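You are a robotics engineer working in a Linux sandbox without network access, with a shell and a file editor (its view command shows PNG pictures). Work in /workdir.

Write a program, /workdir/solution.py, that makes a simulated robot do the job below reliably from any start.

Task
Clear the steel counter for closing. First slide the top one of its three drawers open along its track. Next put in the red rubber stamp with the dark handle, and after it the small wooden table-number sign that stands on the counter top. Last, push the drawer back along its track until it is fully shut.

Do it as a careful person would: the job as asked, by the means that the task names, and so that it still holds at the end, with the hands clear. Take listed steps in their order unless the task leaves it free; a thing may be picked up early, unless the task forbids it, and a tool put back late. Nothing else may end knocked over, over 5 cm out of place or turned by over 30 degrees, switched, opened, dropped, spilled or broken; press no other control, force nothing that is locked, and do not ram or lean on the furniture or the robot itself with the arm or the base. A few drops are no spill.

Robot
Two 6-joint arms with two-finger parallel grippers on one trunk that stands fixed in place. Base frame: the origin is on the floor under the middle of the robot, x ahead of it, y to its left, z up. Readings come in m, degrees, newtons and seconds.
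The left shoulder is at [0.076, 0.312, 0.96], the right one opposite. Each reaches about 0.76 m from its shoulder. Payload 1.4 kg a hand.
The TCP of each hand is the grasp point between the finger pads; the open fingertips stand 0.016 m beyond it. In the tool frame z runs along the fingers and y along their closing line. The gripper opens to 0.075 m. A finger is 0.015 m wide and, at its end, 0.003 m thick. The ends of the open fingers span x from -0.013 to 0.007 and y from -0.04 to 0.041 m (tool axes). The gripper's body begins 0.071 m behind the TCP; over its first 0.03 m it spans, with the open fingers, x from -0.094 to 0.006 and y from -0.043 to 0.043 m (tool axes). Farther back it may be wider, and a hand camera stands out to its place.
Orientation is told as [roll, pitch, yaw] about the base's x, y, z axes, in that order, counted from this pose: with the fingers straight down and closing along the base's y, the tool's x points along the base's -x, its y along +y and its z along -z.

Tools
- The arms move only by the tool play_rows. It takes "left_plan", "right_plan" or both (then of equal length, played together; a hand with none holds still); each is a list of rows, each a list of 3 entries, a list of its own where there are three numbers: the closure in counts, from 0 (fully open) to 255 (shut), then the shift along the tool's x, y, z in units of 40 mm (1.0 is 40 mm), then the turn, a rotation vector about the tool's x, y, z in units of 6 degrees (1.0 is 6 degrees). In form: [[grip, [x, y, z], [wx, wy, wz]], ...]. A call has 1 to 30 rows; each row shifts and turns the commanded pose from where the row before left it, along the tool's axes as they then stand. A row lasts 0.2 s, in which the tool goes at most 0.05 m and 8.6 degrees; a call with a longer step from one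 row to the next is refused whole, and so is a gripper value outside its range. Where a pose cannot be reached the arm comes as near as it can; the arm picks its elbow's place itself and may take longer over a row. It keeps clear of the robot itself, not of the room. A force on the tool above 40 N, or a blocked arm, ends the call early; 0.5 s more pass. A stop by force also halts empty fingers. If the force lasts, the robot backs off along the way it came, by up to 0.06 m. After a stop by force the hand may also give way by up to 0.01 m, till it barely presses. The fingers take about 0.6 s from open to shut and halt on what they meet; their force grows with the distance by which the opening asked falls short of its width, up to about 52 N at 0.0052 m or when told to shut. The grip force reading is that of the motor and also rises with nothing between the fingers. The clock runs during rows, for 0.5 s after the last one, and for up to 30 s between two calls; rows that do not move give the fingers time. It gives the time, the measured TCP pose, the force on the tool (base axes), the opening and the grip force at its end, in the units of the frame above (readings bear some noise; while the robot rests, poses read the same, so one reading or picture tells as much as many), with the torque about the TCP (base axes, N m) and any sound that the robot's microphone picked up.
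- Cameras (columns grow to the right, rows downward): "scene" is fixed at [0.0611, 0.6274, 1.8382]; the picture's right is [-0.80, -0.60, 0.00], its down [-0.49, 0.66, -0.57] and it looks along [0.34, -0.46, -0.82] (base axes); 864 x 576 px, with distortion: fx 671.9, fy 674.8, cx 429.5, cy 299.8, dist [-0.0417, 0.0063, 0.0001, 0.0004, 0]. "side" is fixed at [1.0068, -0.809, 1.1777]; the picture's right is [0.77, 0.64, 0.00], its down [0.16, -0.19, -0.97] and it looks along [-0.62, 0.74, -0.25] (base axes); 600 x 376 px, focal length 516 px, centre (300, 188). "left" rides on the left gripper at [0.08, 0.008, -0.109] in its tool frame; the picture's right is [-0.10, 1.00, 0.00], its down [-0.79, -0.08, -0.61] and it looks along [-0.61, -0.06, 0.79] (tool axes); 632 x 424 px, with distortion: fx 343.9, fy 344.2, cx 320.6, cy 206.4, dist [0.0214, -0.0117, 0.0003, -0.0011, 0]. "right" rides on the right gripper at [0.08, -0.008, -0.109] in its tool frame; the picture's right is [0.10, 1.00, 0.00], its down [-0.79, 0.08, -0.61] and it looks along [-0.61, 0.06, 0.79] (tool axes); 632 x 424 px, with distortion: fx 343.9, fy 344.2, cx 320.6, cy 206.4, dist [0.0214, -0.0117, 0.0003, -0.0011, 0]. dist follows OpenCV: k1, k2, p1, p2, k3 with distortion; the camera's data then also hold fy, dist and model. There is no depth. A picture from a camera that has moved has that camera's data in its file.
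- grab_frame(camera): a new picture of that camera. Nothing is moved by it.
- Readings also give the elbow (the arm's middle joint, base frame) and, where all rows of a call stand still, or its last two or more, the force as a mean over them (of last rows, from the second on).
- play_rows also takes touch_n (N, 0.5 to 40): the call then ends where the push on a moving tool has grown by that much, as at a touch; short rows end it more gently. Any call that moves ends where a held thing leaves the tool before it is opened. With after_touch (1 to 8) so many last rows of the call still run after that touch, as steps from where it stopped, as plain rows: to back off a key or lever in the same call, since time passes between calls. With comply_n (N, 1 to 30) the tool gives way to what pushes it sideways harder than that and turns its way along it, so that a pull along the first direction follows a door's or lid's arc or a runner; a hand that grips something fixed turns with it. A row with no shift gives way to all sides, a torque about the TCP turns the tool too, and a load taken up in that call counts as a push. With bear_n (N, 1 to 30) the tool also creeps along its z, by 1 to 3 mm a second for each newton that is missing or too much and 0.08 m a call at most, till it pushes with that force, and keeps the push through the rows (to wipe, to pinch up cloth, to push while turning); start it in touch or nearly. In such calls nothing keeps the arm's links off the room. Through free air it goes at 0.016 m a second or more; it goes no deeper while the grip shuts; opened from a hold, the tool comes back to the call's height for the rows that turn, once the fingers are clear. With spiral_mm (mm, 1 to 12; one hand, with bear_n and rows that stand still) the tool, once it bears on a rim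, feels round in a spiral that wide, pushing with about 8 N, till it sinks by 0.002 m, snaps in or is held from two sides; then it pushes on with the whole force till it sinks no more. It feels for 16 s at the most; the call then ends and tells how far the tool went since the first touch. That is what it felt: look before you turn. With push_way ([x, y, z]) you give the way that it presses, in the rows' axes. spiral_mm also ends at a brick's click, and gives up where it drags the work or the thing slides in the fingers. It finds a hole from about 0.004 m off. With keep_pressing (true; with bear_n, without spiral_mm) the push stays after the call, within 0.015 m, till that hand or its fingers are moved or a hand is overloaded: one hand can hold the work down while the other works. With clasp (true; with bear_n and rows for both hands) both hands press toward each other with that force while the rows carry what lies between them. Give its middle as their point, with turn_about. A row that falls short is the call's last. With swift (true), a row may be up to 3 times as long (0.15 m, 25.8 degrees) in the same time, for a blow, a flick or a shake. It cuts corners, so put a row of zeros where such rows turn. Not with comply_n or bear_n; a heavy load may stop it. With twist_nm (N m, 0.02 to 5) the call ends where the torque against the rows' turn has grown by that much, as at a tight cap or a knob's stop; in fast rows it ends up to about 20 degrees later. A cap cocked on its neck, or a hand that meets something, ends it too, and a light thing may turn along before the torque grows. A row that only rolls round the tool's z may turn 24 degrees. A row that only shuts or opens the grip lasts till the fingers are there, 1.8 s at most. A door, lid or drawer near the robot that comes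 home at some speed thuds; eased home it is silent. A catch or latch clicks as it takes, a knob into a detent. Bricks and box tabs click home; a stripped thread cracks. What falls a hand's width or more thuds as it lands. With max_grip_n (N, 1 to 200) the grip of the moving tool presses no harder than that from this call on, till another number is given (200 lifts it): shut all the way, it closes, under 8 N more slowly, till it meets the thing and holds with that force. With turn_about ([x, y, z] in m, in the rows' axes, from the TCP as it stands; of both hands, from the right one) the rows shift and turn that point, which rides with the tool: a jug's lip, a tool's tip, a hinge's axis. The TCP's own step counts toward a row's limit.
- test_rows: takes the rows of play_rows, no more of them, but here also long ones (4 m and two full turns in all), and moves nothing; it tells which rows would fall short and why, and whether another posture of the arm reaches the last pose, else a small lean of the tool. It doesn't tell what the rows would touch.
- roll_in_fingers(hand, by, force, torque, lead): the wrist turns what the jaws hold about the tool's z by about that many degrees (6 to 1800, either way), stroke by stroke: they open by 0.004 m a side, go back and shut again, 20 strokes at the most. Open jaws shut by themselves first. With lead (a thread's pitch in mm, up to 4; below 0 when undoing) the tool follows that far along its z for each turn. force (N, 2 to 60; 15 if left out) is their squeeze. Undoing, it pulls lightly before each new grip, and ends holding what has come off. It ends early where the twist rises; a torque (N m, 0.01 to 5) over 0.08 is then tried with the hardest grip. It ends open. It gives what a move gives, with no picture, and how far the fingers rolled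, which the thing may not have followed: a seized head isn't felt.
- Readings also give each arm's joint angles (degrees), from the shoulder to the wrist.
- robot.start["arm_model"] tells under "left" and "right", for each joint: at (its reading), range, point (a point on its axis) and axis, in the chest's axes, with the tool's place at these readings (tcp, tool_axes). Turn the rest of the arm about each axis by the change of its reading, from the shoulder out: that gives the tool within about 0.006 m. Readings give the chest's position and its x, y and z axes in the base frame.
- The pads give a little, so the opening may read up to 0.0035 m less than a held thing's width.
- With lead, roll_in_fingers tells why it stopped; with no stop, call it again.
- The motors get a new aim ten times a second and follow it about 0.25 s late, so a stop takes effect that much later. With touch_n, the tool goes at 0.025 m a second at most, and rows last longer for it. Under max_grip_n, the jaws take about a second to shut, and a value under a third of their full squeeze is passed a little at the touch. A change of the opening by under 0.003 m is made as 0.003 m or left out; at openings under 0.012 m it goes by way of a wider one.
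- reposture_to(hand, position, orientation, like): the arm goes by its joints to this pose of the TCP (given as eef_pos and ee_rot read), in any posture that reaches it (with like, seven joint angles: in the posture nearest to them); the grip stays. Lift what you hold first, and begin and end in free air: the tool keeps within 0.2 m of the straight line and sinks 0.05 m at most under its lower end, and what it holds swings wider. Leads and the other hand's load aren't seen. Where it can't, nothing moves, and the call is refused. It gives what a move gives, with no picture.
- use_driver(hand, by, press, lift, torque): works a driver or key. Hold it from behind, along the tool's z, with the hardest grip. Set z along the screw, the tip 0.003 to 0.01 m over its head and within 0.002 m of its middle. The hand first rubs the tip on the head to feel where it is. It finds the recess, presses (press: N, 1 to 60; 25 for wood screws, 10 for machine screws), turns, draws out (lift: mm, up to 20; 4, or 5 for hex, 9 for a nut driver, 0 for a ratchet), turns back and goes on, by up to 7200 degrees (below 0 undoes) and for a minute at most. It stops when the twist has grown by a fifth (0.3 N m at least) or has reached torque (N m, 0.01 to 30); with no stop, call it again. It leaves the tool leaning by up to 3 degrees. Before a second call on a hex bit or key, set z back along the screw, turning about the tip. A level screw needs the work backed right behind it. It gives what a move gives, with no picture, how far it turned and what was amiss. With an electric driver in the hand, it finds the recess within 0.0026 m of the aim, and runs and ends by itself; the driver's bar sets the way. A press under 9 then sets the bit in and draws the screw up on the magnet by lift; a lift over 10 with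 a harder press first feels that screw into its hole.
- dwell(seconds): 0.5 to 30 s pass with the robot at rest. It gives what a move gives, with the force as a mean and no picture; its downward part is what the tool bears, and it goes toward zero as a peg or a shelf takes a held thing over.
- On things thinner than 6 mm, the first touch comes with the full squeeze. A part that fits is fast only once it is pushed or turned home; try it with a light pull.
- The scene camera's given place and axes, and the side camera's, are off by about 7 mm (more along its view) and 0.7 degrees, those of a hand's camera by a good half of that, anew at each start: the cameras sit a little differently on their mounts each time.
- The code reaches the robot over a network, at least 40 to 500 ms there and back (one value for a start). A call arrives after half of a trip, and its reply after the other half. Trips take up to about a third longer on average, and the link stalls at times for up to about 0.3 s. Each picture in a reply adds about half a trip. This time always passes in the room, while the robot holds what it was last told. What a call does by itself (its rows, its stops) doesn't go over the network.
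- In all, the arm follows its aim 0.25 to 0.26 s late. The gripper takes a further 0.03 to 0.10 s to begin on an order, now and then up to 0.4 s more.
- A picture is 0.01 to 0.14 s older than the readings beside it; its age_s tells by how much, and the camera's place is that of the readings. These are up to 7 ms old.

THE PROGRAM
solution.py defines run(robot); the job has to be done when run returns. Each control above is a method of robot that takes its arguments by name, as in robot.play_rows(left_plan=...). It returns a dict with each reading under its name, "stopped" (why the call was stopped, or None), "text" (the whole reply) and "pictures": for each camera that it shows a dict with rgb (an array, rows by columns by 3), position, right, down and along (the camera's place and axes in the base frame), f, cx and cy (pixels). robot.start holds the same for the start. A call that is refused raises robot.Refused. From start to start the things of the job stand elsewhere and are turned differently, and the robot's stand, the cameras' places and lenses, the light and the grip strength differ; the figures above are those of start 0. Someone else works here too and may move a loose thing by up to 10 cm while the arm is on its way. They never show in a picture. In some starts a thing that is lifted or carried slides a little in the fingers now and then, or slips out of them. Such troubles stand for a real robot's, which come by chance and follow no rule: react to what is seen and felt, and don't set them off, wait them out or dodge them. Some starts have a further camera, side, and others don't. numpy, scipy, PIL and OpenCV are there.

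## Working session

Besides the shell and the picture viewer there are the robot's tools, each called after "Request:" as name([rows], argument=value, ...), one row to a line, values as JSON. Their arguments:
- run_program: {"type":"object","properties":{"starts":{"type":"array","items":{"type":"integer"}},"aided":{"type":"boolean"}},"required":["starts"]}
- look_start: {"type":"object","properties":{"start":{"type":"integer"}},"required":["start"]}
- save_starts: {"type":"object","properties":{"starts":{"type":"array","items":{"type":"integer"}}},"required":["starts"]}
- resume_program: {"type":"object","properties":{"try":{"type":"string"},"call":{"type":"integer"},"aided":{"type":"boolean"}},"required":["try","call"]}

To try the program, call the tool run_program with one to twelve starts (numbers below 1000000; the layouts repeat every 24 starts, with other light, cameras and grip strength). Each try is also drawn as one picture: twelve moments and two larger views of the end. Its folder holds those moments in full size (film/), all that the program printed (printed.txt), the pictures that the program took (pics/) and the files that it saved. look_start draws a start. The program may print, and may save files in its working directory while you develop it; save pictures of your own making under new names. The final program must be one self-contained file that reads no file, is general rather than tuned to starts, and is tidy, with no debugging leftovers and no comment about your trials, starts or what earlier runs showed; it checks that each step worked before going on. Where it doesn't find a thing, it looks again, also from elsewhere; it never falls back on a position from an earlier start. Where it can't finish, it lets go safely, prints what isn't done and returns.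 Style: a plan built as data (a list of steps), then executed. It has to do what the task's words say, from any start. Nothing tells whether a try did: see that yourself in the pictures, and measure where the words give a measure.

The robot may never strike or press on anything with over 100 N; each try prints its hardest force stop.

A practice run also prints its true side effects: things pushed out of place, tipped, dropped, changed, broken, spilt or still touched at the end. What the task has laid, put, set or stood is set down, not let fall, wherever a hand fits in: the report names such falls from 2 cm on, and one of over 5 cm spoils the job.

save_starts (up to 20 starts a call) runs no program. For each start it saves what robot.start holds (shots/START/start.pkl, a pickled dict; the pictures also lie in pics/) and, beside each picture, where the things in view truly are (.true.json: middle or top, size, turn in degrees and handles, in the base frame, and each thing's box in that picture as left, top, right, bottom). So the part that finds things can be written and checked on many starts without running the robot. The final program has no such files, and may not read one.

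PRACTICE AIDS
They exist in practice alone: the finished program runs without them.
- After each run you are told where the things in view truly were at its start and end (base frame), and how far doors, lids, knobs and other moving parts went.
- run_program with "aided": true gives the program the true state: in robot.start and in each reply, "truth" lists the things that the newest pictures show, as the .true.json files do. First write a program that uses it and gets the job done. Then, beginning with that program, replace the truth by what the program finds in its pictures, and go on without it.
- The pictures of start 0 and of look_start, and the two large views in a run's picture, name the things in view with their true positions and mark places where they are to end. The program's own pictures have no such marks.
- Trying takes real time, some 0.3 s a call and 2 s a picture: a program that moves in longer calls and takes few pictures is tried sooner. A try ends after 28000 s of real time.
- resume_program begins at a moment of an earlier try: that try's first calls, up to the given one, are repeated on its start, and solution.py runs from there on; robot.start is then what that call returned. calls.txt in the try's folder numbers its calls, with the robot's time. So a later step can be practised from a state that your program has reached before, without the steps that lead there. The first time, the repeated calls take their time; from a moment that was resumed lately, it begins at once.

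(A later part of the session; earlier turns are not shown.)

Request:
run_program(starts=[1,2,10,11,12,14,16], aided=true)

```text
start 1: the program ran to its end; ended at 297 s after 130 calls; force stops 0; side effects: none; picture: runs/007_start1/film.png
truly, at the start (base frame, m): top counter drawer middle [0.551, 0.343, 0.744], slid to 0.0 (shut 0.0, open 0.46); paid stamp middle [0.455, 0.244, 0.916], turned -100.0 degrees; table number middle [0.555, 0.216, 0.921], turned 160.0 degrees; dish cloth middle [0.422, 0.697, 0.897], its own corners [[0.524, 0.687, 0.891], [0.406, 0.666, 0.881], [0.311, 0.737, 0.881], [0.523, 0.757, 0.881]], 34% lying open; dish cloth middle [0.6, 0.611, 0.898], its own corners [[0.645, 0.714, 0.881], [0.601, 0.642, 0.881], [0.609, 0.571, 0.881], [0.69, 0.599, 0.881]], 27% lying open
truly, at the end (base frame, m): top counter drawer middle [0.551, 0.343, 0.744], slid to 0.0 (shut 0.0, open 0.46); paid stamp middle [0.508, 0.31, 0.749], turned -133.0 degrees; table number middle [0.44, 0.355, 0.754], turned 179.0 degrees; dish cloth middle [0.422, 0.697, 0.897], its own corners [[0.524, 0.687, 0.891], [0.406, 0.666, 0.881], [0.311, 0.737, 0.881], [0.523, 0.757, 0.881]], 34% lying open
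truly, parts that move: top counter drawer slides from 0 (shut) to 460 (open) mm: 0 at the start, 0 to 391.8 on the way, 0 at the end; middle counter drawer slides from 0 (shut) to 460 (open) mm: 0 at the start, 0 to 0 on the way, 0 at the end; calculator clear key slides from 0 (shut) to 2 (open) mm: -0 at the start, -0 to -0 on the way, -0 at the end; calculator one key slides from 0 (shut) to 2 (open) mm: -0 at the start, -0 to -0 on the way, -0 at the end; calculator zero key slides from 0 (shut) to 2 (open) mm: -0 at the start, -0 to -0 on the way, -0 at the end; calculator two key slides from 0 (shut) to 2 (open) mm: -0 at the start, -0 to -0 on the way, -0 at the end; calculator divide key slides from 0 (shut) to 2 (open) mm: -0 at the start, -0 to -0 on the way, -0 at the end; calculator four key slides from 0 (shut) to 2 (open) mm: -0 at the start, -0 to -0 on the way, -0 at the end
88 206s] look left q 0.36 slid 0.3925 bar err [-1.1  1.1  0. ] slid err 0.7
[88 206s]    sees sign m 0.52 [0.6567 0.2285 0.9214] upright err [6. 0. 0.] yaw -1 tilt 0
[88 206s] adjust sign left level 0.713 h0 g 0.54 tilt -41 spot (-105,272) tuck  0
[92 213s] reach miss [-0.1 -0.1  3.9]
[93 216s] grip left 0 -> 0.0134
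[93 216s]    held sign open 0.0134 point [-5.8 -0.  -3.1] lean 0.0 err [ 8.  3. -1.] yaw -1 tilt 0
[95 218s] look left q 0.33 slid 0.3925 bar err [-1.1  1.2  0. ] slid err 0.7
[95 218s]    held sign open 0.0134 point [-4.1  0.1 -4.7] lean 0.9 err [ 5.  2. -0.] yaw -1 tilt 0
[95 218s] adjust sign left level 0.713 h0 g 0.48 tilt -42 spot (-105,272) tuck  0
[97 223s] look left q 0.36 slid 0.3926 bar err [-1.3  1.3  0. ] slid err 0.8
[97 223s]    held sign open 0.0134 point [-5.1 -0.2 -5.9] lean 2.1 err [ 9. -1.  1.] yaw -0 tilt 2
[97 223s] adjust sign left level 0.713 h0 g 0.39 tilt -44 spot (-104,273) tuck  0
[100 229s] look left q 0.39 slid 0.3926 bar err [-1.3  1.3  0. ] slid err 0.8
[100 229s] adjust sign left level 0.713 h0 g 0.39 tilt -44 spot (-104,273) tuck  0
[104 235s] let go: lowest 0.7150 lag [ 1.3  4.  -8.8] force [-1.7, 1.5, 3.9] err [ 7. -1.  2.] yaw 1 tilt 1
[105 236s] grip left 0.0325 -> 0.0325
[107 238s] look left q 0.39 slid 0.3926 bar err [-1.3  1.4  0. ] slid err 0.8
[110 253s] grip left 0.075 -> 0.075
[111 253s] look scene q 0.37 slid 0.3926 bar err [-1.3  1.4  0. ] slid err 0.8
[111 253s]    sees sign m 0.52 [ 0.4404 -0.0351  0.7543] upright err [0. 2. 0.] yaw -0 tilt 0
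[111 253s]    sees stamp m 0.55 [ 0.5072 -0.0814  0.7484] upright err [-1.  1. -1.] yaw -1 tilt 0
[111 253s] bar grip left -1.07
[111 253s] bar grip right 1.00
[113 262s] grip right 0.042 -> 0.0418
[114 262s] look right q 0.26 slid 0.3926 bar err [-0.7  1.6  0. ] slid err 0.8
[117 267s] reach miss [ 0.  -0.8 -0.2]
[118 268s] grip right 0 -> 0.0105
[120 276s] slide to 0.0300: slid 0.0392 lag [ 2.2 10.3  2.2] force [-6.6 -6.4  2.8] 0.0412
[121 279s]   !! None | click | []
[121 279s] slide to 0.0000: slid 0.0000 lag [2.3 7.9 1.5] force [-8.  -8.1  3.7] -0.0
[122 280s] slide to -0.0050: slid 0.0000 lag [ 2.  12.6  1.6] force [-10.4 -11.    5.5] -0.0
[124 282s] grip right 0.0418 -> 0.0417
[126 284s] look right q 0.26 slid -0.0015 bar err [-1.2  3.7  0. ] slid err -1.5
[128 289s] grip right 0.075 -> 0.0746
[129 289s] look right q 0.31 slid -0.0009 bar err [-1.2  3.1  0. ] slid err -0.9
The stamp and the sign are in the top drawer, and it is shut.
[130 297s] cpu 76

start 2: the program ran to its end; ended at 271 s after 124 calls; force stops 0; side effects: none; picture: runs/007_start2/film.png
truly, at the start (base frame, m): top counter drawer middle [0.601, 0.393, 0.744], slid to 0.0 (shut 0.0, open 0.46); paid stamp middle [0.638, 0.2, 0.916], turned -117.0 degrees; table number middle [0.391, 0.265, 0.921], turned -102.0 degrees; dish cloth middle [0.472, 0.747, 0.897], its own corners [[0.574, 0.737, 0.891], [0.456, 0.716, 0.881], [0.361, 0.787, 0.881], [0.573, 0.807, 0.881]], 34% lying open
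truly, at the end (base frame, m): top counter drawer middle [0.601, 0.393, 0.744], slid to 0.0 (shut 0.0, open 0.46); paid stamp middle [0.568, 0.353, 0.749], turned 178.0 degrees; table number middle [0.473, 0.452, 0.754], turned -94.0 degrees; dish cloth middle [0.472, 0.747, 0.897], its own corners [[0.574, 0.737, 0.891], [0.456, 0.716, 0.881], [0.361, 0.787, 0.881], [0.573, 0.807, 0.881]], 34% lying open
truly, parts that move: top counter drawer slides from 0 (shut) to 460 (open) mm: 0 at the start, 0 to 394.1 on the way, 0 at the end; middle counter drawer slides from 0 (shut) to 460 (open) mm: 0 at the start, 0 to 0 on the way, 0 at the end; calculator zero key slides from 0 (shut) to 2 (open) mm: -0 at the start, -0 to -0 on the way, -0 at the end; calculator one key slides from 0 (shut) to 2 (open) mm: -0 at the start, -0 to -0 on the way, -0 at the end; calculator divide key slides from 0 (shut) to 2 (open) mm: -0 at the start, -0 to -0 on the way, -0 at the end; calculator two key slides from 0 (shut) to 2 (open) mm: -0 at the start, -0 to -0 on the way, -0 at the end
3947 bar err [0.5 0.9 0. ] slid err 0.6
[77 175s]    sees sign m 0.58 [0.3947 0.2656 0.9222] upright err [4. 1. 1.] yaw 0 tilt 0
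[77 175s]    sees stamp m 0.60 [ 0.5763 -0.0444  0.7488] upright err [ 8. -3. -0.] yaw 1 tilt 0
[77 175s] adjust sign left level 0.713 h1 g 0.45 tilt -21 spot (-122,307) tuck  0
[79 180s] reach miss [0.4 0.2 1.9]
[80 182s] grip left 0 -> 0.0593
[80 182s]    held sign open 0.0593 point [-4.1 -0.  -2.4] lean 0.0 err [ 4. -2.  0.] yaw -1 tilt 0
[82 184s] look left q 0.31 slid 0.3947 bar err [0.5 0.9 0. ] slid err 0.6
[82 184s]    held sign open 0.0593 point [-5.8  0.5 -0.9] lean 3.1 err [ 5. -1.  1.] yaw -0 tilt 1
[82 184s] adjust sign left level 0.713 h1 g 0.97 tilt -21 spot (-121,306) tuck  1
[84 188s] look left q 0.31 slid 0.3948 bar err [0.3 0.8 0. ] slid err 0.7
[84 188s]    held sign open 0.0593 point [-4.7  0.8  3.6] lean 4.1 err [ 6.  0. -7.] yaw -0 tilt 2
[84 188s] adjust sign left level 0.713 h1 g 0.85 tilt -22 spot (-126,321) tuck  1
[88 195s] look left q 0.17 slid 0.3948 bar err [0.3 0.8 0. ] slid err 0.7
[88 195s] adjust sign left level 0.713 h1 g 0.86 tilt -21 spot (-127,321) tuck  0
[94 204s] let go: lowest 0.7067 lag [ -1.4   2.5 -10.2] force [-1.7, 1.1, 3.6] err [ 4. -2. -8.] yaw 0 tilt 3
[95 205s] grip left 0.075 -> 0.0749
[97 207s] look left q 0.27 slid 0.3948 bar err [0.5 0.6 0. ] slid err 0.7
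[100 220s] look scene q 0.34 slid 0.3949 bar err [0.4 0.5 0. ] slid err 0.8
[100 220s]    sees sign m 0.46 [0.4747 0.0595 0.7546] upright err [2. 2. 1.] yaw 2 tilt 0
[100 220s]    sees stamp m 0.48 [ 0.5695 -0.0406  0.7479] upright err [ 2.  0. -1.] yaw 2 tilt 0
[100 220s] bar grip left -1.06
[100 220s] bar grip right 1.00
[102 231s] grip right 0.042 -> 0.0418
[103 231s] look right q 0.27 slid 0.3949 bar err [0.3 0.6 0. ] slid err 0.8
[110 240s] reach miss [-0.6 -0.5 -2.2]
[111 241s] grip right 0 -> 0.0106
[113 248s] slide to 0.0300: slid 0.0382 lag [-1.   9.4  0.2] force [-2.3 -5.6  1.4] 0.0406
[114 251s]   !! None | click | []
[114 251s] slide to 0.0000: slid 0.0000 lag [-1.   6.8 -0.4] force [-10.6  -8.    3.2] -0.0
[115 252s] slide to -0.0050: slid 0.0000 lag [-1.4 11.3 -0.1] force [-11.9 -11.1   4.5] -0.0
[117 256s] grip right 0.0418 -> 0.0418
[119 258s] look right q 0.26 slid -0.0015 bar err [-0.5  3.   0. ] slid err -1.5
[121 262s] grip right 0.075 -> 0.0749
[122 262s] look right q 0.30 slid -0.0008 bar err [-0.4  2.5  0. ] slid err -0.8
The stamp and the sign are in the top drawer, and it is shut.
[124 271s] cpu 72

start 10: the program ran to its end; ended at 242 s after 112 calls; force stops 0; side effects: none; picture: runs/007_start10/film.png
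truly, at the start (base frame, m): top counter drawer middle [0.703, 0.206, 0.744], slid to 0.0 (shut 0.0, open 0.46); paid stamp middle [0.588, 0.12, 0.916], turned 116.0 degrees; table number middle [0.53, 0.231, 0.921], turned -22.0 degrees
truly, at the end (base frame, m): top counter drawer middle [0.703, 0.206, 0.744], slid to -0.0 (shut 0.0, open 0.46); paid stamp middle [0.649, 0.212, 0.749], turned 126.0 degrees; table number middle [0.604, 0.273, 0.754], turned -46.0 degrees
truly, parts that move: top counter drawer slides from 0 (shut) to 460 (open) mm: 0 at the start, 0 to 300 on the way, -0 at the end; middle counter drawer slides from 0 (shut) to 460 (open) mm: 0 at the start, 0 to 0 on the way, 0 at the end; calculator clear key slides from 0 (shut) to 2 (open) mm: -0 at the start, -0 to -0 on the way, -0 at the end; calculator zero key slides from 0 (shut) to 2 (open) mm: -0 at the start, -0 to -0 on the way, -0 at the end
ss [-0.9  0.7  0.5]
[71 155s] look left q 0.33 slid 0.2989 bar err [0.2 3.  0. ] slid err -0.7
[71 155s]    sees sign m 0.45 [0.5302 0.229  0.9216] upright err [ 0. -2.  1.] yaw 2 tilt 0
[71 155s] adjust sign left level 0.713 h0 g 0.98 tilt -22 spot (-124,233) tuck  0
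[72 158s] reach miss [-0.7 -0.6 -1.2]
[73 160s] grip left 0 -> 0.0135
[73 160s]    held sign open 0.0135 point [-3.5  0.  -4.1] lean 0.0 err [-1. -1. -0.] yaw 0 tilt 0
[75 162s] look left q 0.33 slid 0.2989 bar err [0.1 2.9 0. ] slid err -0.7
[75 162s]    held sign open 0.0135 point [-6.5  0.3 -3.5] lean 1.0 err [ 3. -1. -0.] yaw -0 tilt 1
[75 162s] adjust sign left level 0.713 h0 g 0.89 tilt -22 spot (-124,233) tuck  0
[77 166s] look left q 0.31 slid 0.2993 bar err [-0.3  2.7  0. ] slid err -0.3
[77 166s]    held sign open 0.0135 point [-5.2  0.3 -1.4] lean 1.0 err [ 2. -1. -0.] yaw 0 tilt 1
[77 166s] adjust sign left level 0.713 h0 g 0.96 tilt -23 spot (-126,232) tuck  0
[81 173s] look left q 0.29 slid 0.2994 bar err [-0.   2.3  0. ] slid err -0.2
[81 173s] adjust sign left level 0.713 h0 g 0.95 tilt -24 spot (-126,233) tuck  0
[87 181s] let go: lowest 0.7208 lag [ -3.1   3.1 -17.7] force [-3.7, 1.0, 11.5] err [ 1. -1.  9.] yaw 0 tilt 0
[88 182s] grip left 0.0325 -> 0.0325
[90 184s] look left q 0.29 slid 0.2994 bar err [-0.   2.4  0. ] slid err -0.2
[92 198s] grip left 0.075 -> 0.075
[93 198s] look scene q 0.28 slid 0.2994 bar err [-0.   2.4  0. ] slid err -0.2
[93 198s]    sees sign m 0.48 [0.3918 0.0615 0.7533] upright err [-0.  0. -1.] yaw -0 tilt 0
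[93 198s]    sees stamp m 0.58 [0.4361 0.0009 0.7489] upright err [-1.  1. -0.] yaw 1 tilt 0
[93 198s] bar grip left 0.02
[93 198s] bar grip right 0.60
[95 208s] grip right 0.042 -> 0.0425
[96 208s] look right q 0.32 slid 0.2991 bar err [0.1 2.5 0. ] slid err -0.5
[100 214s] reach miss [0.2 0.6 0.9]
[101 215s] grip right 0 -> 0.01
[102 220s] slide to 0.0300: slid 0.0369 lag [ 0.3  5.3 -4.1] force [-2.3 -9.1  4.4] 0.0395
[103 223s]   !! None | click | []
[103 223s] slide to 0.0000: slid 0.0000 lag [ 0.2  2.6 -4.6] force [ -3.4 -10.7   3.9] 0.0001
[104 224s] slide to -0.0050: slid 0.0000 lag [ 0.1  7.1 -4.4] force [ -5.1 -14.8   8.5] -0.0
[106 226s] grip right 0.0425 -> 0.043
[108 228s] look right q 0.30 slid -0.0021 bar err [2.1 2.4 0. ] slid err -2.1
[110 234s] grip right 0.075 -> 0.075
[111 234s] look right q 0.32 slid -0.0017 bar err [1.9 2.3 0. ] slid err -1.7
The stamp and the sign are in the top drawer, and it is shut.
[112 242s] cpu 75

start 11: the program ran to its end; ended at 306 s after 119 calls; force stops 0; side effects: none; picture: runs/007_start11/film.png
truly, at the start (base frame, m): top counter drawer middle [0.601, 0.493, 0.744], slid to 0.0 (shut 0.0, open 0.46); paid stamp middle [0.599, 0.323, 0.916], turned -29.0 degrees; table number middle [0.4, 0.405, 0.921], turned 140.0 degrees; dish cloth middle [0.472, 0.847, 0.897], its own corners [[0.574, 0.837, 0.891], [0.456, 0.816, 0.881], [0.361, 0.887, 0.881], [0.573, 0.907, 0.881]], 34% lying open
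truly, at the end (base frame, m): top counter drawer middle [0.601, 0.492, 0.744], slid to 0.0005 (shut 0.0, open 0.46); paid stamp middle [0.575, 0.553, 0.749], turned -23.0 degrees; table number middle [0.499, 0.521, 0.754], turned 179.0 degrees
truly, parts that move: top counter drawer slides from 0 (shut) to 460 (open) mm: 0 at the start, 0 to 386.4 on the way, 0.5 at the end; middle counter drawer slides from 0 (shut) to 460 (open) mm: 0 at the start, 0 to 0 on the way, 0 at the end; calculator clear key slides from 0 (shut) to 2 (open) mm: -0 at the start, -0 to -0 on the way, -0 at the end; calculator zero key slides from 0 (shut) to 2 (open) mm: -0 at the start, -0 to -0 on the way, -0 at the end; calculator one key slides from 0 (shut) to 2 (open) mm: -0 at the start, -0 to -0 on the way, -0 at the end; calculator divide key slides from 0 (shut) to 2 (open) mm: -0 at the start, -0 to -0 on the way, -0 at the end; calculator two key slides from 0 (shut) to 2 (open) mm: -0 at the start, -0 to -0 on the way, -0 at the end
d err -0.3
[75 196s]    sees sign m 0.54 [0.407  0.4068 0.922 ] upright err [7. 2. 1.] yaw -1 tilt 0
[75 196s] adjust sign left level 0.713 h0 g 0.87 tilt -32 spot (-111,289) tuck  0
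[76 201s] reach miss [-1.4 -0.7 -0.4]
[77 204s] grip left 0 -> 0.0135
[77 204s]    held sign open 0.0135 point [-2.8  0.  -1.6] lean 0.0 err [7. 2. 0.] yaw -1 tilt 0
[79 206s] look left q 0.30 slid 0.3860 bar err [4.9 3.9 0. ] slid err -0.4
[79 206s]    held sign open 0.0135 point [-3.1  0.2 -1.6] lean 1.3 err [7. 2. 1.] yaw 0 tilt 2
[79 206s] adjust sign left level 0.713 h0 g 0.88 tilt -32 spot (-111,288) tuck  0
[81 213s] look left q 0.32 slid 0.3861 bar err [4.7 3.5 0. ] slid err -0.3
[81 213s]    held sign open 0.0135 point [-4.   1.4 -1.1] lean 2.6 err [ 5.  2. -1.] yaw 1 tilt 2
[81 213s] adjust sign left level 0.713 h0 g 0.82 tilt -33 spot (-109,287) tuck  0
[84 219s] look left q 0.19 slid 0.3861 bar err [4.7 3.5 0. ] slid err -0.3
[84 219s] adjust sign left level 0.713 h0 g 0.82 tilt -33 spot (-109,287) tuck  0
[91 231s] let go: lowest 0.7138 lag [-0.8  0.4 -9.1] force [-2.3, 1.8, 4.2] err [ 4.  2. -0.] yaw 1 tilt 2
[92 233s] grip left 0.0325 -> 0.0324
[94 235s] look left q 0.24 slid 0.3861 bar err [4.  3.8 0. ] slid err -0.3
[97 251s] grip left 0.075 -> 0.0744
[98 251s] look scene q 0.37 slid 0.3860 bar err [4. 4. 0.] slid err -0.4
[98 251s]    sees sign m 0.66 [0.5006 0.141  0.7543] upright err [2. 6. 0.] yaw 2 tilt 0
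[98 251s]    sees stamp m 0.50 [0.5769 0.1711 0.749 ] upright err [ 2.  4. -0.] yaw -2 tilt 0
[98 251s] bar grip left -1.06
[98 251s] bar grip right 0.85
[100 262s] grip right 0.042 -> 0.0417
[101 262s] look right q 0.28 slid 0.3860 bar err [4.  3.8 0. ] slid err -0.4
[104 268s] reach miss [-0.4  0.   1.2]
[105 270s] grip right 0 -> 0.0108
[107 278s] slide to 0.0300: slid 0.0358 lag [ -5.8   6.4 -12.5] force [-10.2 -11.1   5.1] 0.0433
[108 281s] slide to 0.0000: slid 0.0000 lag [-10.7   2.4 -16.5] force [-4.3 -4.7  3.8] 0.0053
[109 283s]   !! None | click | []
[109 283s] slide to -0.0050: slid 0.0000 lag [-12.2   2.1 -17.6] force [-8.5 -7.5  4.9] 0.0008
[110 284s] slide to -0.0050: slid 0.0000 lag [-13.2   5.8 -17.7] force [-11.6 -11.5   7.6] -0.0
[112 287s] grip right 0.0417 -> 0.0417
[114 289s] look right q 0.26 slid 0.0005 bar err [2.  3.5 0. ] slid err -0.0
[116 295s] grip right 0.075 -> 0.0747
[117 295s] look right q 0.29 slid -0.0002 bar err [2.1 4.4 0. ] slid err -0.7
The stamp and the sign are in the top drawer, and it is shut.
[119 306s] cpu 67

start 12: the program ran to its end; ended at 254 s after 119 calls; force stops 0; side effects: none; picture: runs/007_start12/film.png
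truly, at the start (base frame, m): top counter drawer middle [0.551, 0.443, 0.744], slid to 0.0 (shut 0.0, open 0.46); paid stamp middle [0.542, 0.248, 0.916], turned -138.0 degrees; table number middle [0.369, 0.446, 0.921], turned -70.0 degrees; dish cloth middle [0.422, 0.797, 0.897], its own corners [[0.524, 0.787, 0.891], [0.406, 0.766, 0.881], [0.311, 0.837, 0.881], [0.523, 0.857, 0.881]], 34% lying open
truly, at the end (base frame, m): top counter drawer middle [0.551, 0.443, 0.744], slid to 0.0 (shut 0.0, open 0.46); paid stamp middle [0.513, 0.408, 0.749], turned 150.0 degrees; table number middle [0.421, 0.497, 0.754], turned -97.0 degrees; dish cloth middle [0.422, 0.797, 0.897], its own corners [[0.524, 0.787, 0.891], [0.406, 0.766, 0.881], [0.311, 0.837, 0.881], [0.523, 0.857, 0.881]], 34% lying open
truly, parts that move: top counter drawer slides from 0 (shut) to 460 (open) mm: 0 at the start, 0 to 391.3 on the way, 0 at the end; middle counter drawer slides from 0 (shut) to 460 (open) mm: 0 at the start, 0 to 0 on the way, 0 at the end; calculator clear key slides from 0 (shut) to 2 (open) mm: -0 at the start, -0 to -0 on the way, -0 at the end; calculator zero key slides from 0 (shut) to 2 (open) mm: -0 at the start, -0 to -0 on the way, -0 at the end; calculator one key slides from 0 (shut) to 2 (open) mm: -0 at the start, -0 to -0 on the way, -0 at the end
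t (-124,304) tuck  0
[73 159s] reach miss [ 0.2 -0.2  1.7]
[74 159s] look left q 0.38 slid 0.3923 bar err [-1.4  2.1  0. ] slid err 1.0
[74 159s]    sees sign m 0.49 [0.3692 0.4441 0.9201] upright err [ 0. -2. -1.] yaw -0 tilt 0
[74 159s] adjust sign left level 0.713 h1 g 0.45 tilt -19 spot (-124,304) tuck  0
[75 162s] reach miss [-0.4 -0.8 -0.8]
[76 164s] grip left 0 -> 0.0595
[76 164s]    held sign open 0.0595 point [-2.4  0.   0.1] lean 0.0 err [-0. -1. -2.] yaw 2 tilt 0
[78 165s] look left q 0.41 slid 0.3923 bar err [-1.4  2.1  0. ] slid err 1.0
[78 165s]    held sign open 0.0595 point [-1.  -0.5  4.6] lean 3.2 err [ 1. -2. -6.] yaw 1 tilt 1
[78 165s] adjust sign left level 0.713 h1 g 1.00 tilt -19 spot (-124,306) tuck  0
[80 171s] look left q 0.29 slid 0.3921 bar err [-0.9  1.6  0. ] slid err 0.8
[80 171s]    held sign open 0.0595 point [ 1.6 -0.8  2.4] lean 1.8 err [-2. -0. -4.] yaw 1 tilt 4
[80 171s] adjust sign left level 0.713 h1 g 0.94 tilt -18 spot (-131,314) tuck  0
[83 177s] look left q 0.30 slid 0.3921 bar err [-0.3  1.4  0. ] slid err 0.8
[83 177s] adjust sign left level 0.713 h1 g 0.95 tilt -18 spot (-131,314) tuck  0
[92 188s] let go: lowest 0.7124 lag [-2.   1.7 -9.2] force [-1.3, 0.0, 5.5] err [-2. -1. -3.] yaw 1 tilt 5
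[93 190s] grip left 0.075 -> 0.075
[95 192s] look left q 0.40 slid 0.3922 bar err [-0.2  1.2  0. ] slid err 0.9
[98 208s] look scene q 0.35 slid 0.3918 bar err [-0.2  1.6  0. ] slid err 0.5
[98 208s]    sees sign m 0.57 [0.4216 0.1111 0.7539] upright err [ 1.  5. -0.] yaw -1 tilt 0
[98 208s]    sees stamp m 0.56 [0.5125 0.0202 0.7484] upright err [-1.  3. -1.] yaw -7 tilt 0
[98 208s] bar grip left -1.07
[98 208s] bar grip right 1.00
[100 218s] grip right 0.042 -> 0.0418
[101 218s] look right q 0.31 slid 0.3918 bar err [0.  1.8 0. ] slid err 0.5
[105 224s] reach miss [-0.3 -1.  -1.5]
[106 225s] grip right 0 -> 0.0106
[108 233s] slide to 0.0300: slid 0.0397 lag [ 2.2 10.1  1.9] force [-7.6 -7.6  3.2] 0.0434
[109 236s]   !! None | click | []
[109 236s] slide to 0.0000: slid 0.0000 lag [2.4 6.  1. ] force [-9.9 -9.1  3.4] -0.0
[110 237s] slide to -0.0050: slid 0.0000 lag [ 2.1 10.7  1.3] force [-15.  -15.6   5. ] -0.0
[112 239s] grip right 0.0418 -> 0.0416
[114 241s] look right q 0.28 slid -0.0011 bar err [0.2 3.8 0. ] slid err -1.1
[116 245s] grip right 0.075 -> 0.0747
[117 245s] look right q 0.32 slid -0.0009 bar err [0.2 3.7 0. ] slid err -0.9
The stamp and the sign are in the top drawer, and it is shut.
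[119 254s] cpu 69

start 14: the program ran to its end; ended at 264 s after 119 calls; force stops 0; side effects: none; picture: runs/007_start14/film.png
truly, at the start (base frame, m): top counter drawer middle [0.703, 0.065, 0.744], slid to 0.0 (shut 0.0, open 0.46); paid stamp middle [0.455, 0.052, 0.916], turned 65.0 degrees; table number middle [0.488, 0.146, 0.921], turned 141.0 degrees
truly, at the end (base frame, m): top counter drawer middle [0.703, 0.065, 0.744], slid to 0.0 (shut 0.0, open 0.46); paid stamp middle [0.653, 0.073, 0.749], turned 59.0 degrees; table number middle [0.603, 0.128, 0.754], turned 134.0 degrees; soy milk slide middle [-0.228, 0.645, 1.134], slid to 0.1 (shut 0.0, open 0.1); snow ice slide middle [-0.299, 0.574, 1.068], slid to 0.0 (shut 0.0, open 0.1); dumplings slide middle [-0.228, 0.645, 1.266], slid to 0.1 (shut 0.0, open 0.1)
truly, parts that move: top counter drawer slides from 0 (shut) to 460 (open) mm: 0 at the start, 0 to 298.5 on the way, 0 at the end; soy milk slide slides from 0 (shut) to 100 (open) mm: 100 at the start, 100 to 100 on the way, 100 at the end; snow ice slide slides from 0 (shut) to 100 (open) mm: 0 at the start, 0 to 0 on the way, 0 at the end; dumplings slide slides from 0 (shut) to 100 (open) mm: 100 at the start, 100 to 100 on the way, 100 at the end; middle counter drawer slides from 0 (shut) to 460 (open) mm: 0 at the start, 0 to 0 on the way, 0 at the end; calculator clear key slides from 0 (shut) to 2 (open) mm: -0 at the start, -0 to -0 on the way, -0 at the end
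19,229) tuck  0
[74 155s] reach miss [-1.   1.1  0.5]
[75 157s] grip left 0 -> 0.0134
[75 157s]    held sign open 0.0134 point [-1.2  0.  -1.9] lean 0.0 err [ 1. -1. -0.] yaw 0 tilt 0
[77 159s] look left q 0.35 slid 0.2982 bar err [-0.1  2.1  0. ] slid err -0.2
[77 159s]    held sign open 0.0134 point [-2.  -0.3 -1.9] lean 0.5 err [ 2. -0.  1.] yaw 1 tilt 0
[77 159s] adjust sign left level 0.713 h0 g 1.00 tilt -24 spot (-119,229) tuck  0
[79 165s] look left q 0.31 slid 0.2983 bar err [-0.1  2.2  0. ] slid err -0.1
[79 165s]    held sign open 0.0134 point [-2.6  0.   1.3] lean 1.7 err [ 3. -3. -4.] yaw -0 tilt 1
[79 165s] adjust sign left level 0.713 h0 g 1.00 tilt -24 spot (-119,229) tuck  0
[83 171s] look left q 0.34 slid 0.2983 bar err [0.1 1.8 0. ] slid err -0.1
[83 171s] adjust sign left level 0.713 h0 g 1.00 tilt -24 spot (-119,229) tuck  0
[94 185s] let go: lowest 0.7133 lag [ -2.2   0.  -11.8] force [-0.1, 0.5, 5.3] err [-1. -3. -0.] yaw 0 tilt 1
[95 187s] grip left 0.0325 -> 0.0323
[97 189s] look left q 0.30 slid 0.2983 bar err [0.1 1.8 0. ] slid err -0.1
put the sign into the drawer: the left arm finds no free way
put the sign into the drawer: the left arm finds no free way
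put the sign into the drawer: the left arm finds no free way
put the sign into the drawer: the left arm finds no free way
[100 223s] grip left 0.075 -> 0.075
[101 223s] look scene q 0.34 slid 0.2983 bar err [0.1 1.9 0. ] slid err -0.1
[101 223s]    sees sign m 0.56 [ 0.3914 -0.0783  0.7524] upright err [-1.  6. -2.] yaw 0 tilt 0
[101 223s]    sees stamp m 0.44 [ 0.4407 -0.135   0.749 ] upright err [-1.  3. -0.] yaw -3 tilt 0
[101 223s] bar grip left -1.09
[101 223s] bar grip right 0.59
[103 232s] grip right 0.042 -> 0.0418
[104 232s] look right q 0.31 slid 0.2983 bar err [0.  1.5 0. ] slid err -0.1
[107 237s] reach miss [-0.4 -0.2  0.4]
[108 238s] grip right 0 -> 0.0105
[109 244s] slide to 0.0300: slid 0.0409 lag [-0.9 11.3  6. ] force [-1.8 -7.3  1.1] 0.0453
[110 247s]   !! None | click | []
[110 247s] slide to 0.0000: slid 0.0000 lag [-0.9  6.5  5.8] force [-4.2 -7.9  3.1] -0.0
[111 248s] slide to -0.0050: slid 0.0000 lag [-0.8 11.3  5.8] force [ -5.8 -10.3   3.4] -0.0
[113 250s] grip right 0.0418 -> 0.0414
[115 252s] look right q 0.29 slid -0.0004 bar err [0.6 1.5 0. ] slid err -0.4
[117 257s] grip right 0.075 -> 0.075
[118 257s] look right q 0.30 slid -0.0006 bar err [0.8 1.8 0. ] slid err -0.6
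The stamp and the sign are in the top drawer, and it is shut.
[119 264s] cpu 83

start 16: the program ran to its end; ended at 322 s after 125 calls; force stops 0; side effects: none; picture: runs/007_start16/film.png
truly, at the start (base frame, m): top counter drawer middle [0.632, -0.077, 0.744], slid to 0.0 (shut 0.0, open 0.46); paid stamp middle [0.518, -0.008, 0.916], turned -42.0 degrees; table number middle [0.445, -0.048, 0.921], turned 151.0 degrees; dish cloth middle [0.792, 0.265, 0.897], its own corners [[0.856, 0.186, 0.891], [0.759, 0.255, 0.881], [0.741, 0.372, 0.881], [0.905, 0.236, 0.881]], 34% lying open
truly, at the end (base frame, m): top counter drawer middle [0.632, -0.077, 0.744], slid to -0.0 (shut 0.0, open 0.46); paid stamp middle [0.522, -0.165, 0.749], turned -124.0 degrees; table number middle [0.49, -0.141, 0.764], turned -124.0 degrees; soy milk slide middle [-0.299, 0.504, 1.134], slid to 0.1 (shut 0.0, open 0.1)
truly, parts that move: top counter drawer slides from 0 (shut) to 460 (open) mm: 0 at the start, 0 to 201.8 on the way, -0 at the end; soy milk slide slides from 0 (shut) to 100 (open) mm: 100 at the start, 100 to 100 on the way, 100 at the end; middle counter drawer slides from 0 (shut) to 460 (open) mm: 0 at the start, 0 to 0 on the way, 0 at the end; calculator clear key slides from 0 (shut) to 2 (open) mm: -0 at the start, -0 to -0 on the way, -0 at the end
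.24 slid 0.2011 bar err [1.  2.4 0. ] slid err -0.7
[78 227s]    held sign open 0.0137 point [-0.7 -0.9 -8.3] lean 0.4 err [-0. -1. -1.] yaw 1 tilt 1
[78 227s] adjust sign right level 0.723 h0 g 0.06 tilt -21 spot ( -62,106) tuck  0
[80 233s] look right q 0.36 slid 0.2011 bar err [1.2 2.  0. ] slid err -0.7
[80 233s]    held sign open 0.0137 point [-0.8 -0.5 -9.4] lean 1.9 err [-1.  2.  1.] yaw 0 tilt 1
[80 233s] adjust sign right level 0.723 h0 g 0.06 tilt -21 spot ( -62,106) tuck  0
[83 238s] look right q 0.26 slid 0.2011 bar err [1.3 2.1 0. ] slid err -0.7
[83 238s] adjust sign right level 0.723 h0 g 0.06 tilt -21 spot ( -62,106) tuck  0
put the sign into the drawer: the sign doesn't get down
[89 251s] adjust sign right level 0.723 h0 g 0.06 tilt -21 spot ( -62,106) tuck  0
[91 253s] look right q 0.39 slid 0.2012 bar err [1.4 1.9 0. ] slid err -0.6
[91 253s]    held sign open 0.0137 point [  0.1  -0.8 -10.3] lean 0.8 err [-0.  1.  1.] yaw 1 tilt 3
[91 253s] adjust sign right level 0.723 h0 g 0.06 tilt -21 spot ( -64,107) tuck  0
[94 259s] look right q 0.24 slid 0.2012 bar err [1.5 1.9 0. ] slid err -0.6
[94 259s] adjust sign right level 0.723 h0 g 0.06 tilt -21 spot ( -64,107) tuck  0
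[99 268s] let go: lowest 0.7250 lag [-6.6 -3.3 -7.5] force [-2.1, 0.4, 9.7] err [-1. -1.  4.] yaw 1 tilt 1
[100 269s] grip right 0.0325 -> 0.0327
[102 271s] look right q 0.30 slid 0.2012 bar err [1.5 1.9 0. ] slid err -0.6
[104 281s] grip right 0.075 -> 0.0749
[105 281s] look scene q 0.28 slid 0.2012 bar err [1.5 1.9 0. ] slid err -0.6
[105 281s]    sees sign m 0.35 [ 0.3465 -0.2853  0.7636] upright err [-0. -1. -0.] yaw 2 tilt 0
[105 281s] bar grip left -1.18
[105 281s] bar grip right 0.69
[107 289s] grip right 0.042 -> 0.0422
[108 289s] look right q 0.34 slid 0.2011 bar err [1.4 1.8 0. ] slid err -0.7
[113 297s] reach miss [-0.7 -0.4  0.2]
[114 298s] grip right 0 -> 0.0099
[115 302s] slide to 0.0300: slid 0.0358 lag [2.6 7.2 8.3] force [ 1.3 -3.  -0.2] 0.0377
[116 305s]   !! None | click | []
[116 305s] slide to 0.0000: slid 0.0000 lag [2.6 5.3 8.6] force [-2.2 -2.3  0.3] -0.0
[117 306s] slide to -0.0050: slid 0.0000 lag [2.7 9.9 8.7] force [-4.3 -6.2  1.5] -0.0
[119 309s] grip right 0.0422 -> 0.0422
[121 311s] look right q 0.30 slid -0.0014 bar err [1.9 2.5 0. ] slid err -1.4
[123 316s] grip right 0.075 -> 0.0749
[124 316s] look right q 0.32 slid -0.0007 bar err [1.3 1.9 0. ] slid err -0.7
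The stamp and the sign are in the top drawer, and it is shut.
[125 322s] cpu 104
```

```bash
cd /workdir && for s in 1 2 10 11 12 14 16; do echo "== $s"; grep -E "^[a-zN]|!!|let go|plan " runs/007_start$s/printed.txt | cut -c1-170; done
```

```text
== 1
[30 68s] plan sign left level 0.713 h0 g 1.00 tilt -26 spot (-117,301) tuck  0
[30 68s] plan stamp left level 0.713 h0 g 0.53 tilt -47 spot ( -33,228) tuck  0
[56 128s] let go: lowest 0.7135 lag [ -0.3   3.9 -12.5] force [-5.0, 3.6, 4.0] err [ 5.  1. -1.] yaw -1 tilt 2
[63 147s] plan sign left level 0.713 h0 g 1.00 tilt -26 spot (-118,308) tuck  0
put the sign into the drawer: the sign doesn't show where it was
[78 183s] plan sign left level 0.713 h0 g 0.59 tilt -40 spot (-105,270) tuck  0
[104 235s] let go: lowest 0.7150 lag [ 1.3  4.  -8.8] force [-1.7, 1.5, 3.9] err [ 7. -1.  2.] yaw 1 tilt 1
[121 279s]   !! None | click | []
== 2
[35 71s] plan sign left level 0.713 h1 g 0.45 tilt -23 spot (-121,301) tuck  0
[35 71s] plan stamp left level 0.713 h0 g 0.59 tilt -45 spot ( -33,221) tuck  0
[61 129s] let go: lowest 0.7130 lag [ -1.2   1.5 -12.3] force [0.1, 0.9, 2.1] err [-2.  1. -2.] yaw -5 tilt 2
put the sign into the drawer: the left arm finds no free way
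[68 151s] plan sign left level 0.713 h1 g 0.45 tilt -21 spot (-122,307) tuck  0
[94 204s] let go: lowest 0.7067 lag [ -1.4   2.5 -10.2] force [-1.7, 1.1, 3.6] err [ 4. -2. -8.] yaw 0 tilt 3
[114 251s]   !! None | click | []
== 10
[32 57s] plan sign left level 0.713 h0 g 1.00 tilt -24 spot (-118,232) tuck  0
[32 57s] plan stamp left level 0.713 h0 g 0.63 tilt -34 spot ( -32,225) tuck  0
[57 113s] let go: lowest 0.7163 lag [ -1.3   2.  -10.6] force [-1.0, 1.0, 5.2] err [-3. -4.  2.] yaw -0 tilt 2
put the sign into the drawer: the left arm finds no free way
[63 133s] plan sign left level 0.713 h0 g 1.00 tilt -22 spot (-124,232) tuck  0
[87 181s] let go: lowest 0.7208 lag [ -3.1   3.1 -17.7] force [-3.7, 1.0, 11.5] err [ 1. -1.  9.] yaw 0 tilt 0
[103 223s]   !! None | click | []
== 11
[34 86s] plan sign left level 0.713 h0 g 0.87 tilt -32 spot (-110,269) tuck  0
[34 86s] plan stamp left level 0.713 h0 g 0.55 tilt -47 spot ( -16,338) tuck  0
[61 152s] let go: lowest 0.7174 lag [ -1.8   0.8 -14.2] force [-3.1, 0.6, 4.5] err [-1. -3.  2.] yaw 2 tilt 9
put the sign into the drawer: the left arm finds no free way
[67 173s] plan sign left level 0.713 h0 g 0.87 tilt -32 spot (-111,290) tuck  0
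[91 231s] let go: lowest 0.7138 lag [-0.8  0.4 -9.1] force [-2.3, 1.8, 4.2] err [ 4.  2. -0.] yaw 1 tilt 2
[109 283s]   !! None | click | []
== 12
[33 67s] plan sign left level 0.713 h1 g 0.45 tilt -19 spot (-123,269) tuck  0
[33 67s] plan stamp left level 0.713 h0 g 0.74 tilt -31 spot ( -37,223) tuck  0
[60 124s] let go: lowest 0.7152 lag [-2.   1.5 -9.8] force [-2.2, 0.5, 2.2] err [2. 1. 2.] yaw 2 tilt 1
[67 139s] plan sign left level 0.713 h1 g 0.45 tilt -19 spot (-124,304) tuck  0
[92 188s] let go: lowest 0.7124 lag [-2.   1.7 -9.2] force [-1.3, 0.0, 5.5] err [-2. -1. -3.] yaw 1 tilt 5
[109 236s]   !! None | click | []
== 14
[31 56s] plan sign left level 0.713 h0 g 1.00 tilt -24 spot (-119,230) tuck  0
[31 56s] plan stamp right level 0.713 h0 g 0.58 tilt -34 spot ( -40,225) tuck  5
[55 111s] let go: lowest 0.7135 lag [ -2.2  -0.2 -10.5] force [-2.6, -1.2, 7.2] err [1. 1. 1.] yaw -0 tilt 1
[61 123s] plan sign left level 0.713 h0 g 1.00 tilt -24 spot (-119,229) tuck  0
[94 185s] let go: lowest 0.7133 lag [ -2.2   0.  -11.8] force [-0.1, 0.5, 5.3] err [-1. -3. -0.] yaw 0 tilt 1
put the sign into the drawer: the left arm finds no free way
put the sign into the drawer: the left arm finds no free way
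put the sign into the drawer: the left arm finds no free way
put the sign into the drawer: the left arm finds no free way
[110 247s]   !! None | click | []
== 16
[31 59s] plan sign right level 0.723 h1 g -0.01 tilt -18 spot ( -66, 95) tuck  0
[31 59s] plan stamp right level 0.713 h0 g 0.05 tilt -27 spot ( -16,119) tuck  0
[59 172s] let go: lowest 0.7137 lag [ -2.   -0.2 -10. ] force [-5.3, 0.7, 10.8] err [-2.  2. -0.] yaw -0 tilt 3
[65 184s] plan sign right level 0.723 h0 g 0.03 tilt -19 spot ( -62, 97) tuck  0
put the sign into the drawer: the sign doesn't get down
[99 268s] let go: lowest 0.7250 lag [-6.6 -3.3 -7.5] force [-2.1, 0.4, 9.7] err [-1. -1.  4.] yaw 1 tilt 1
[116 305s]   !! None | click | []
```

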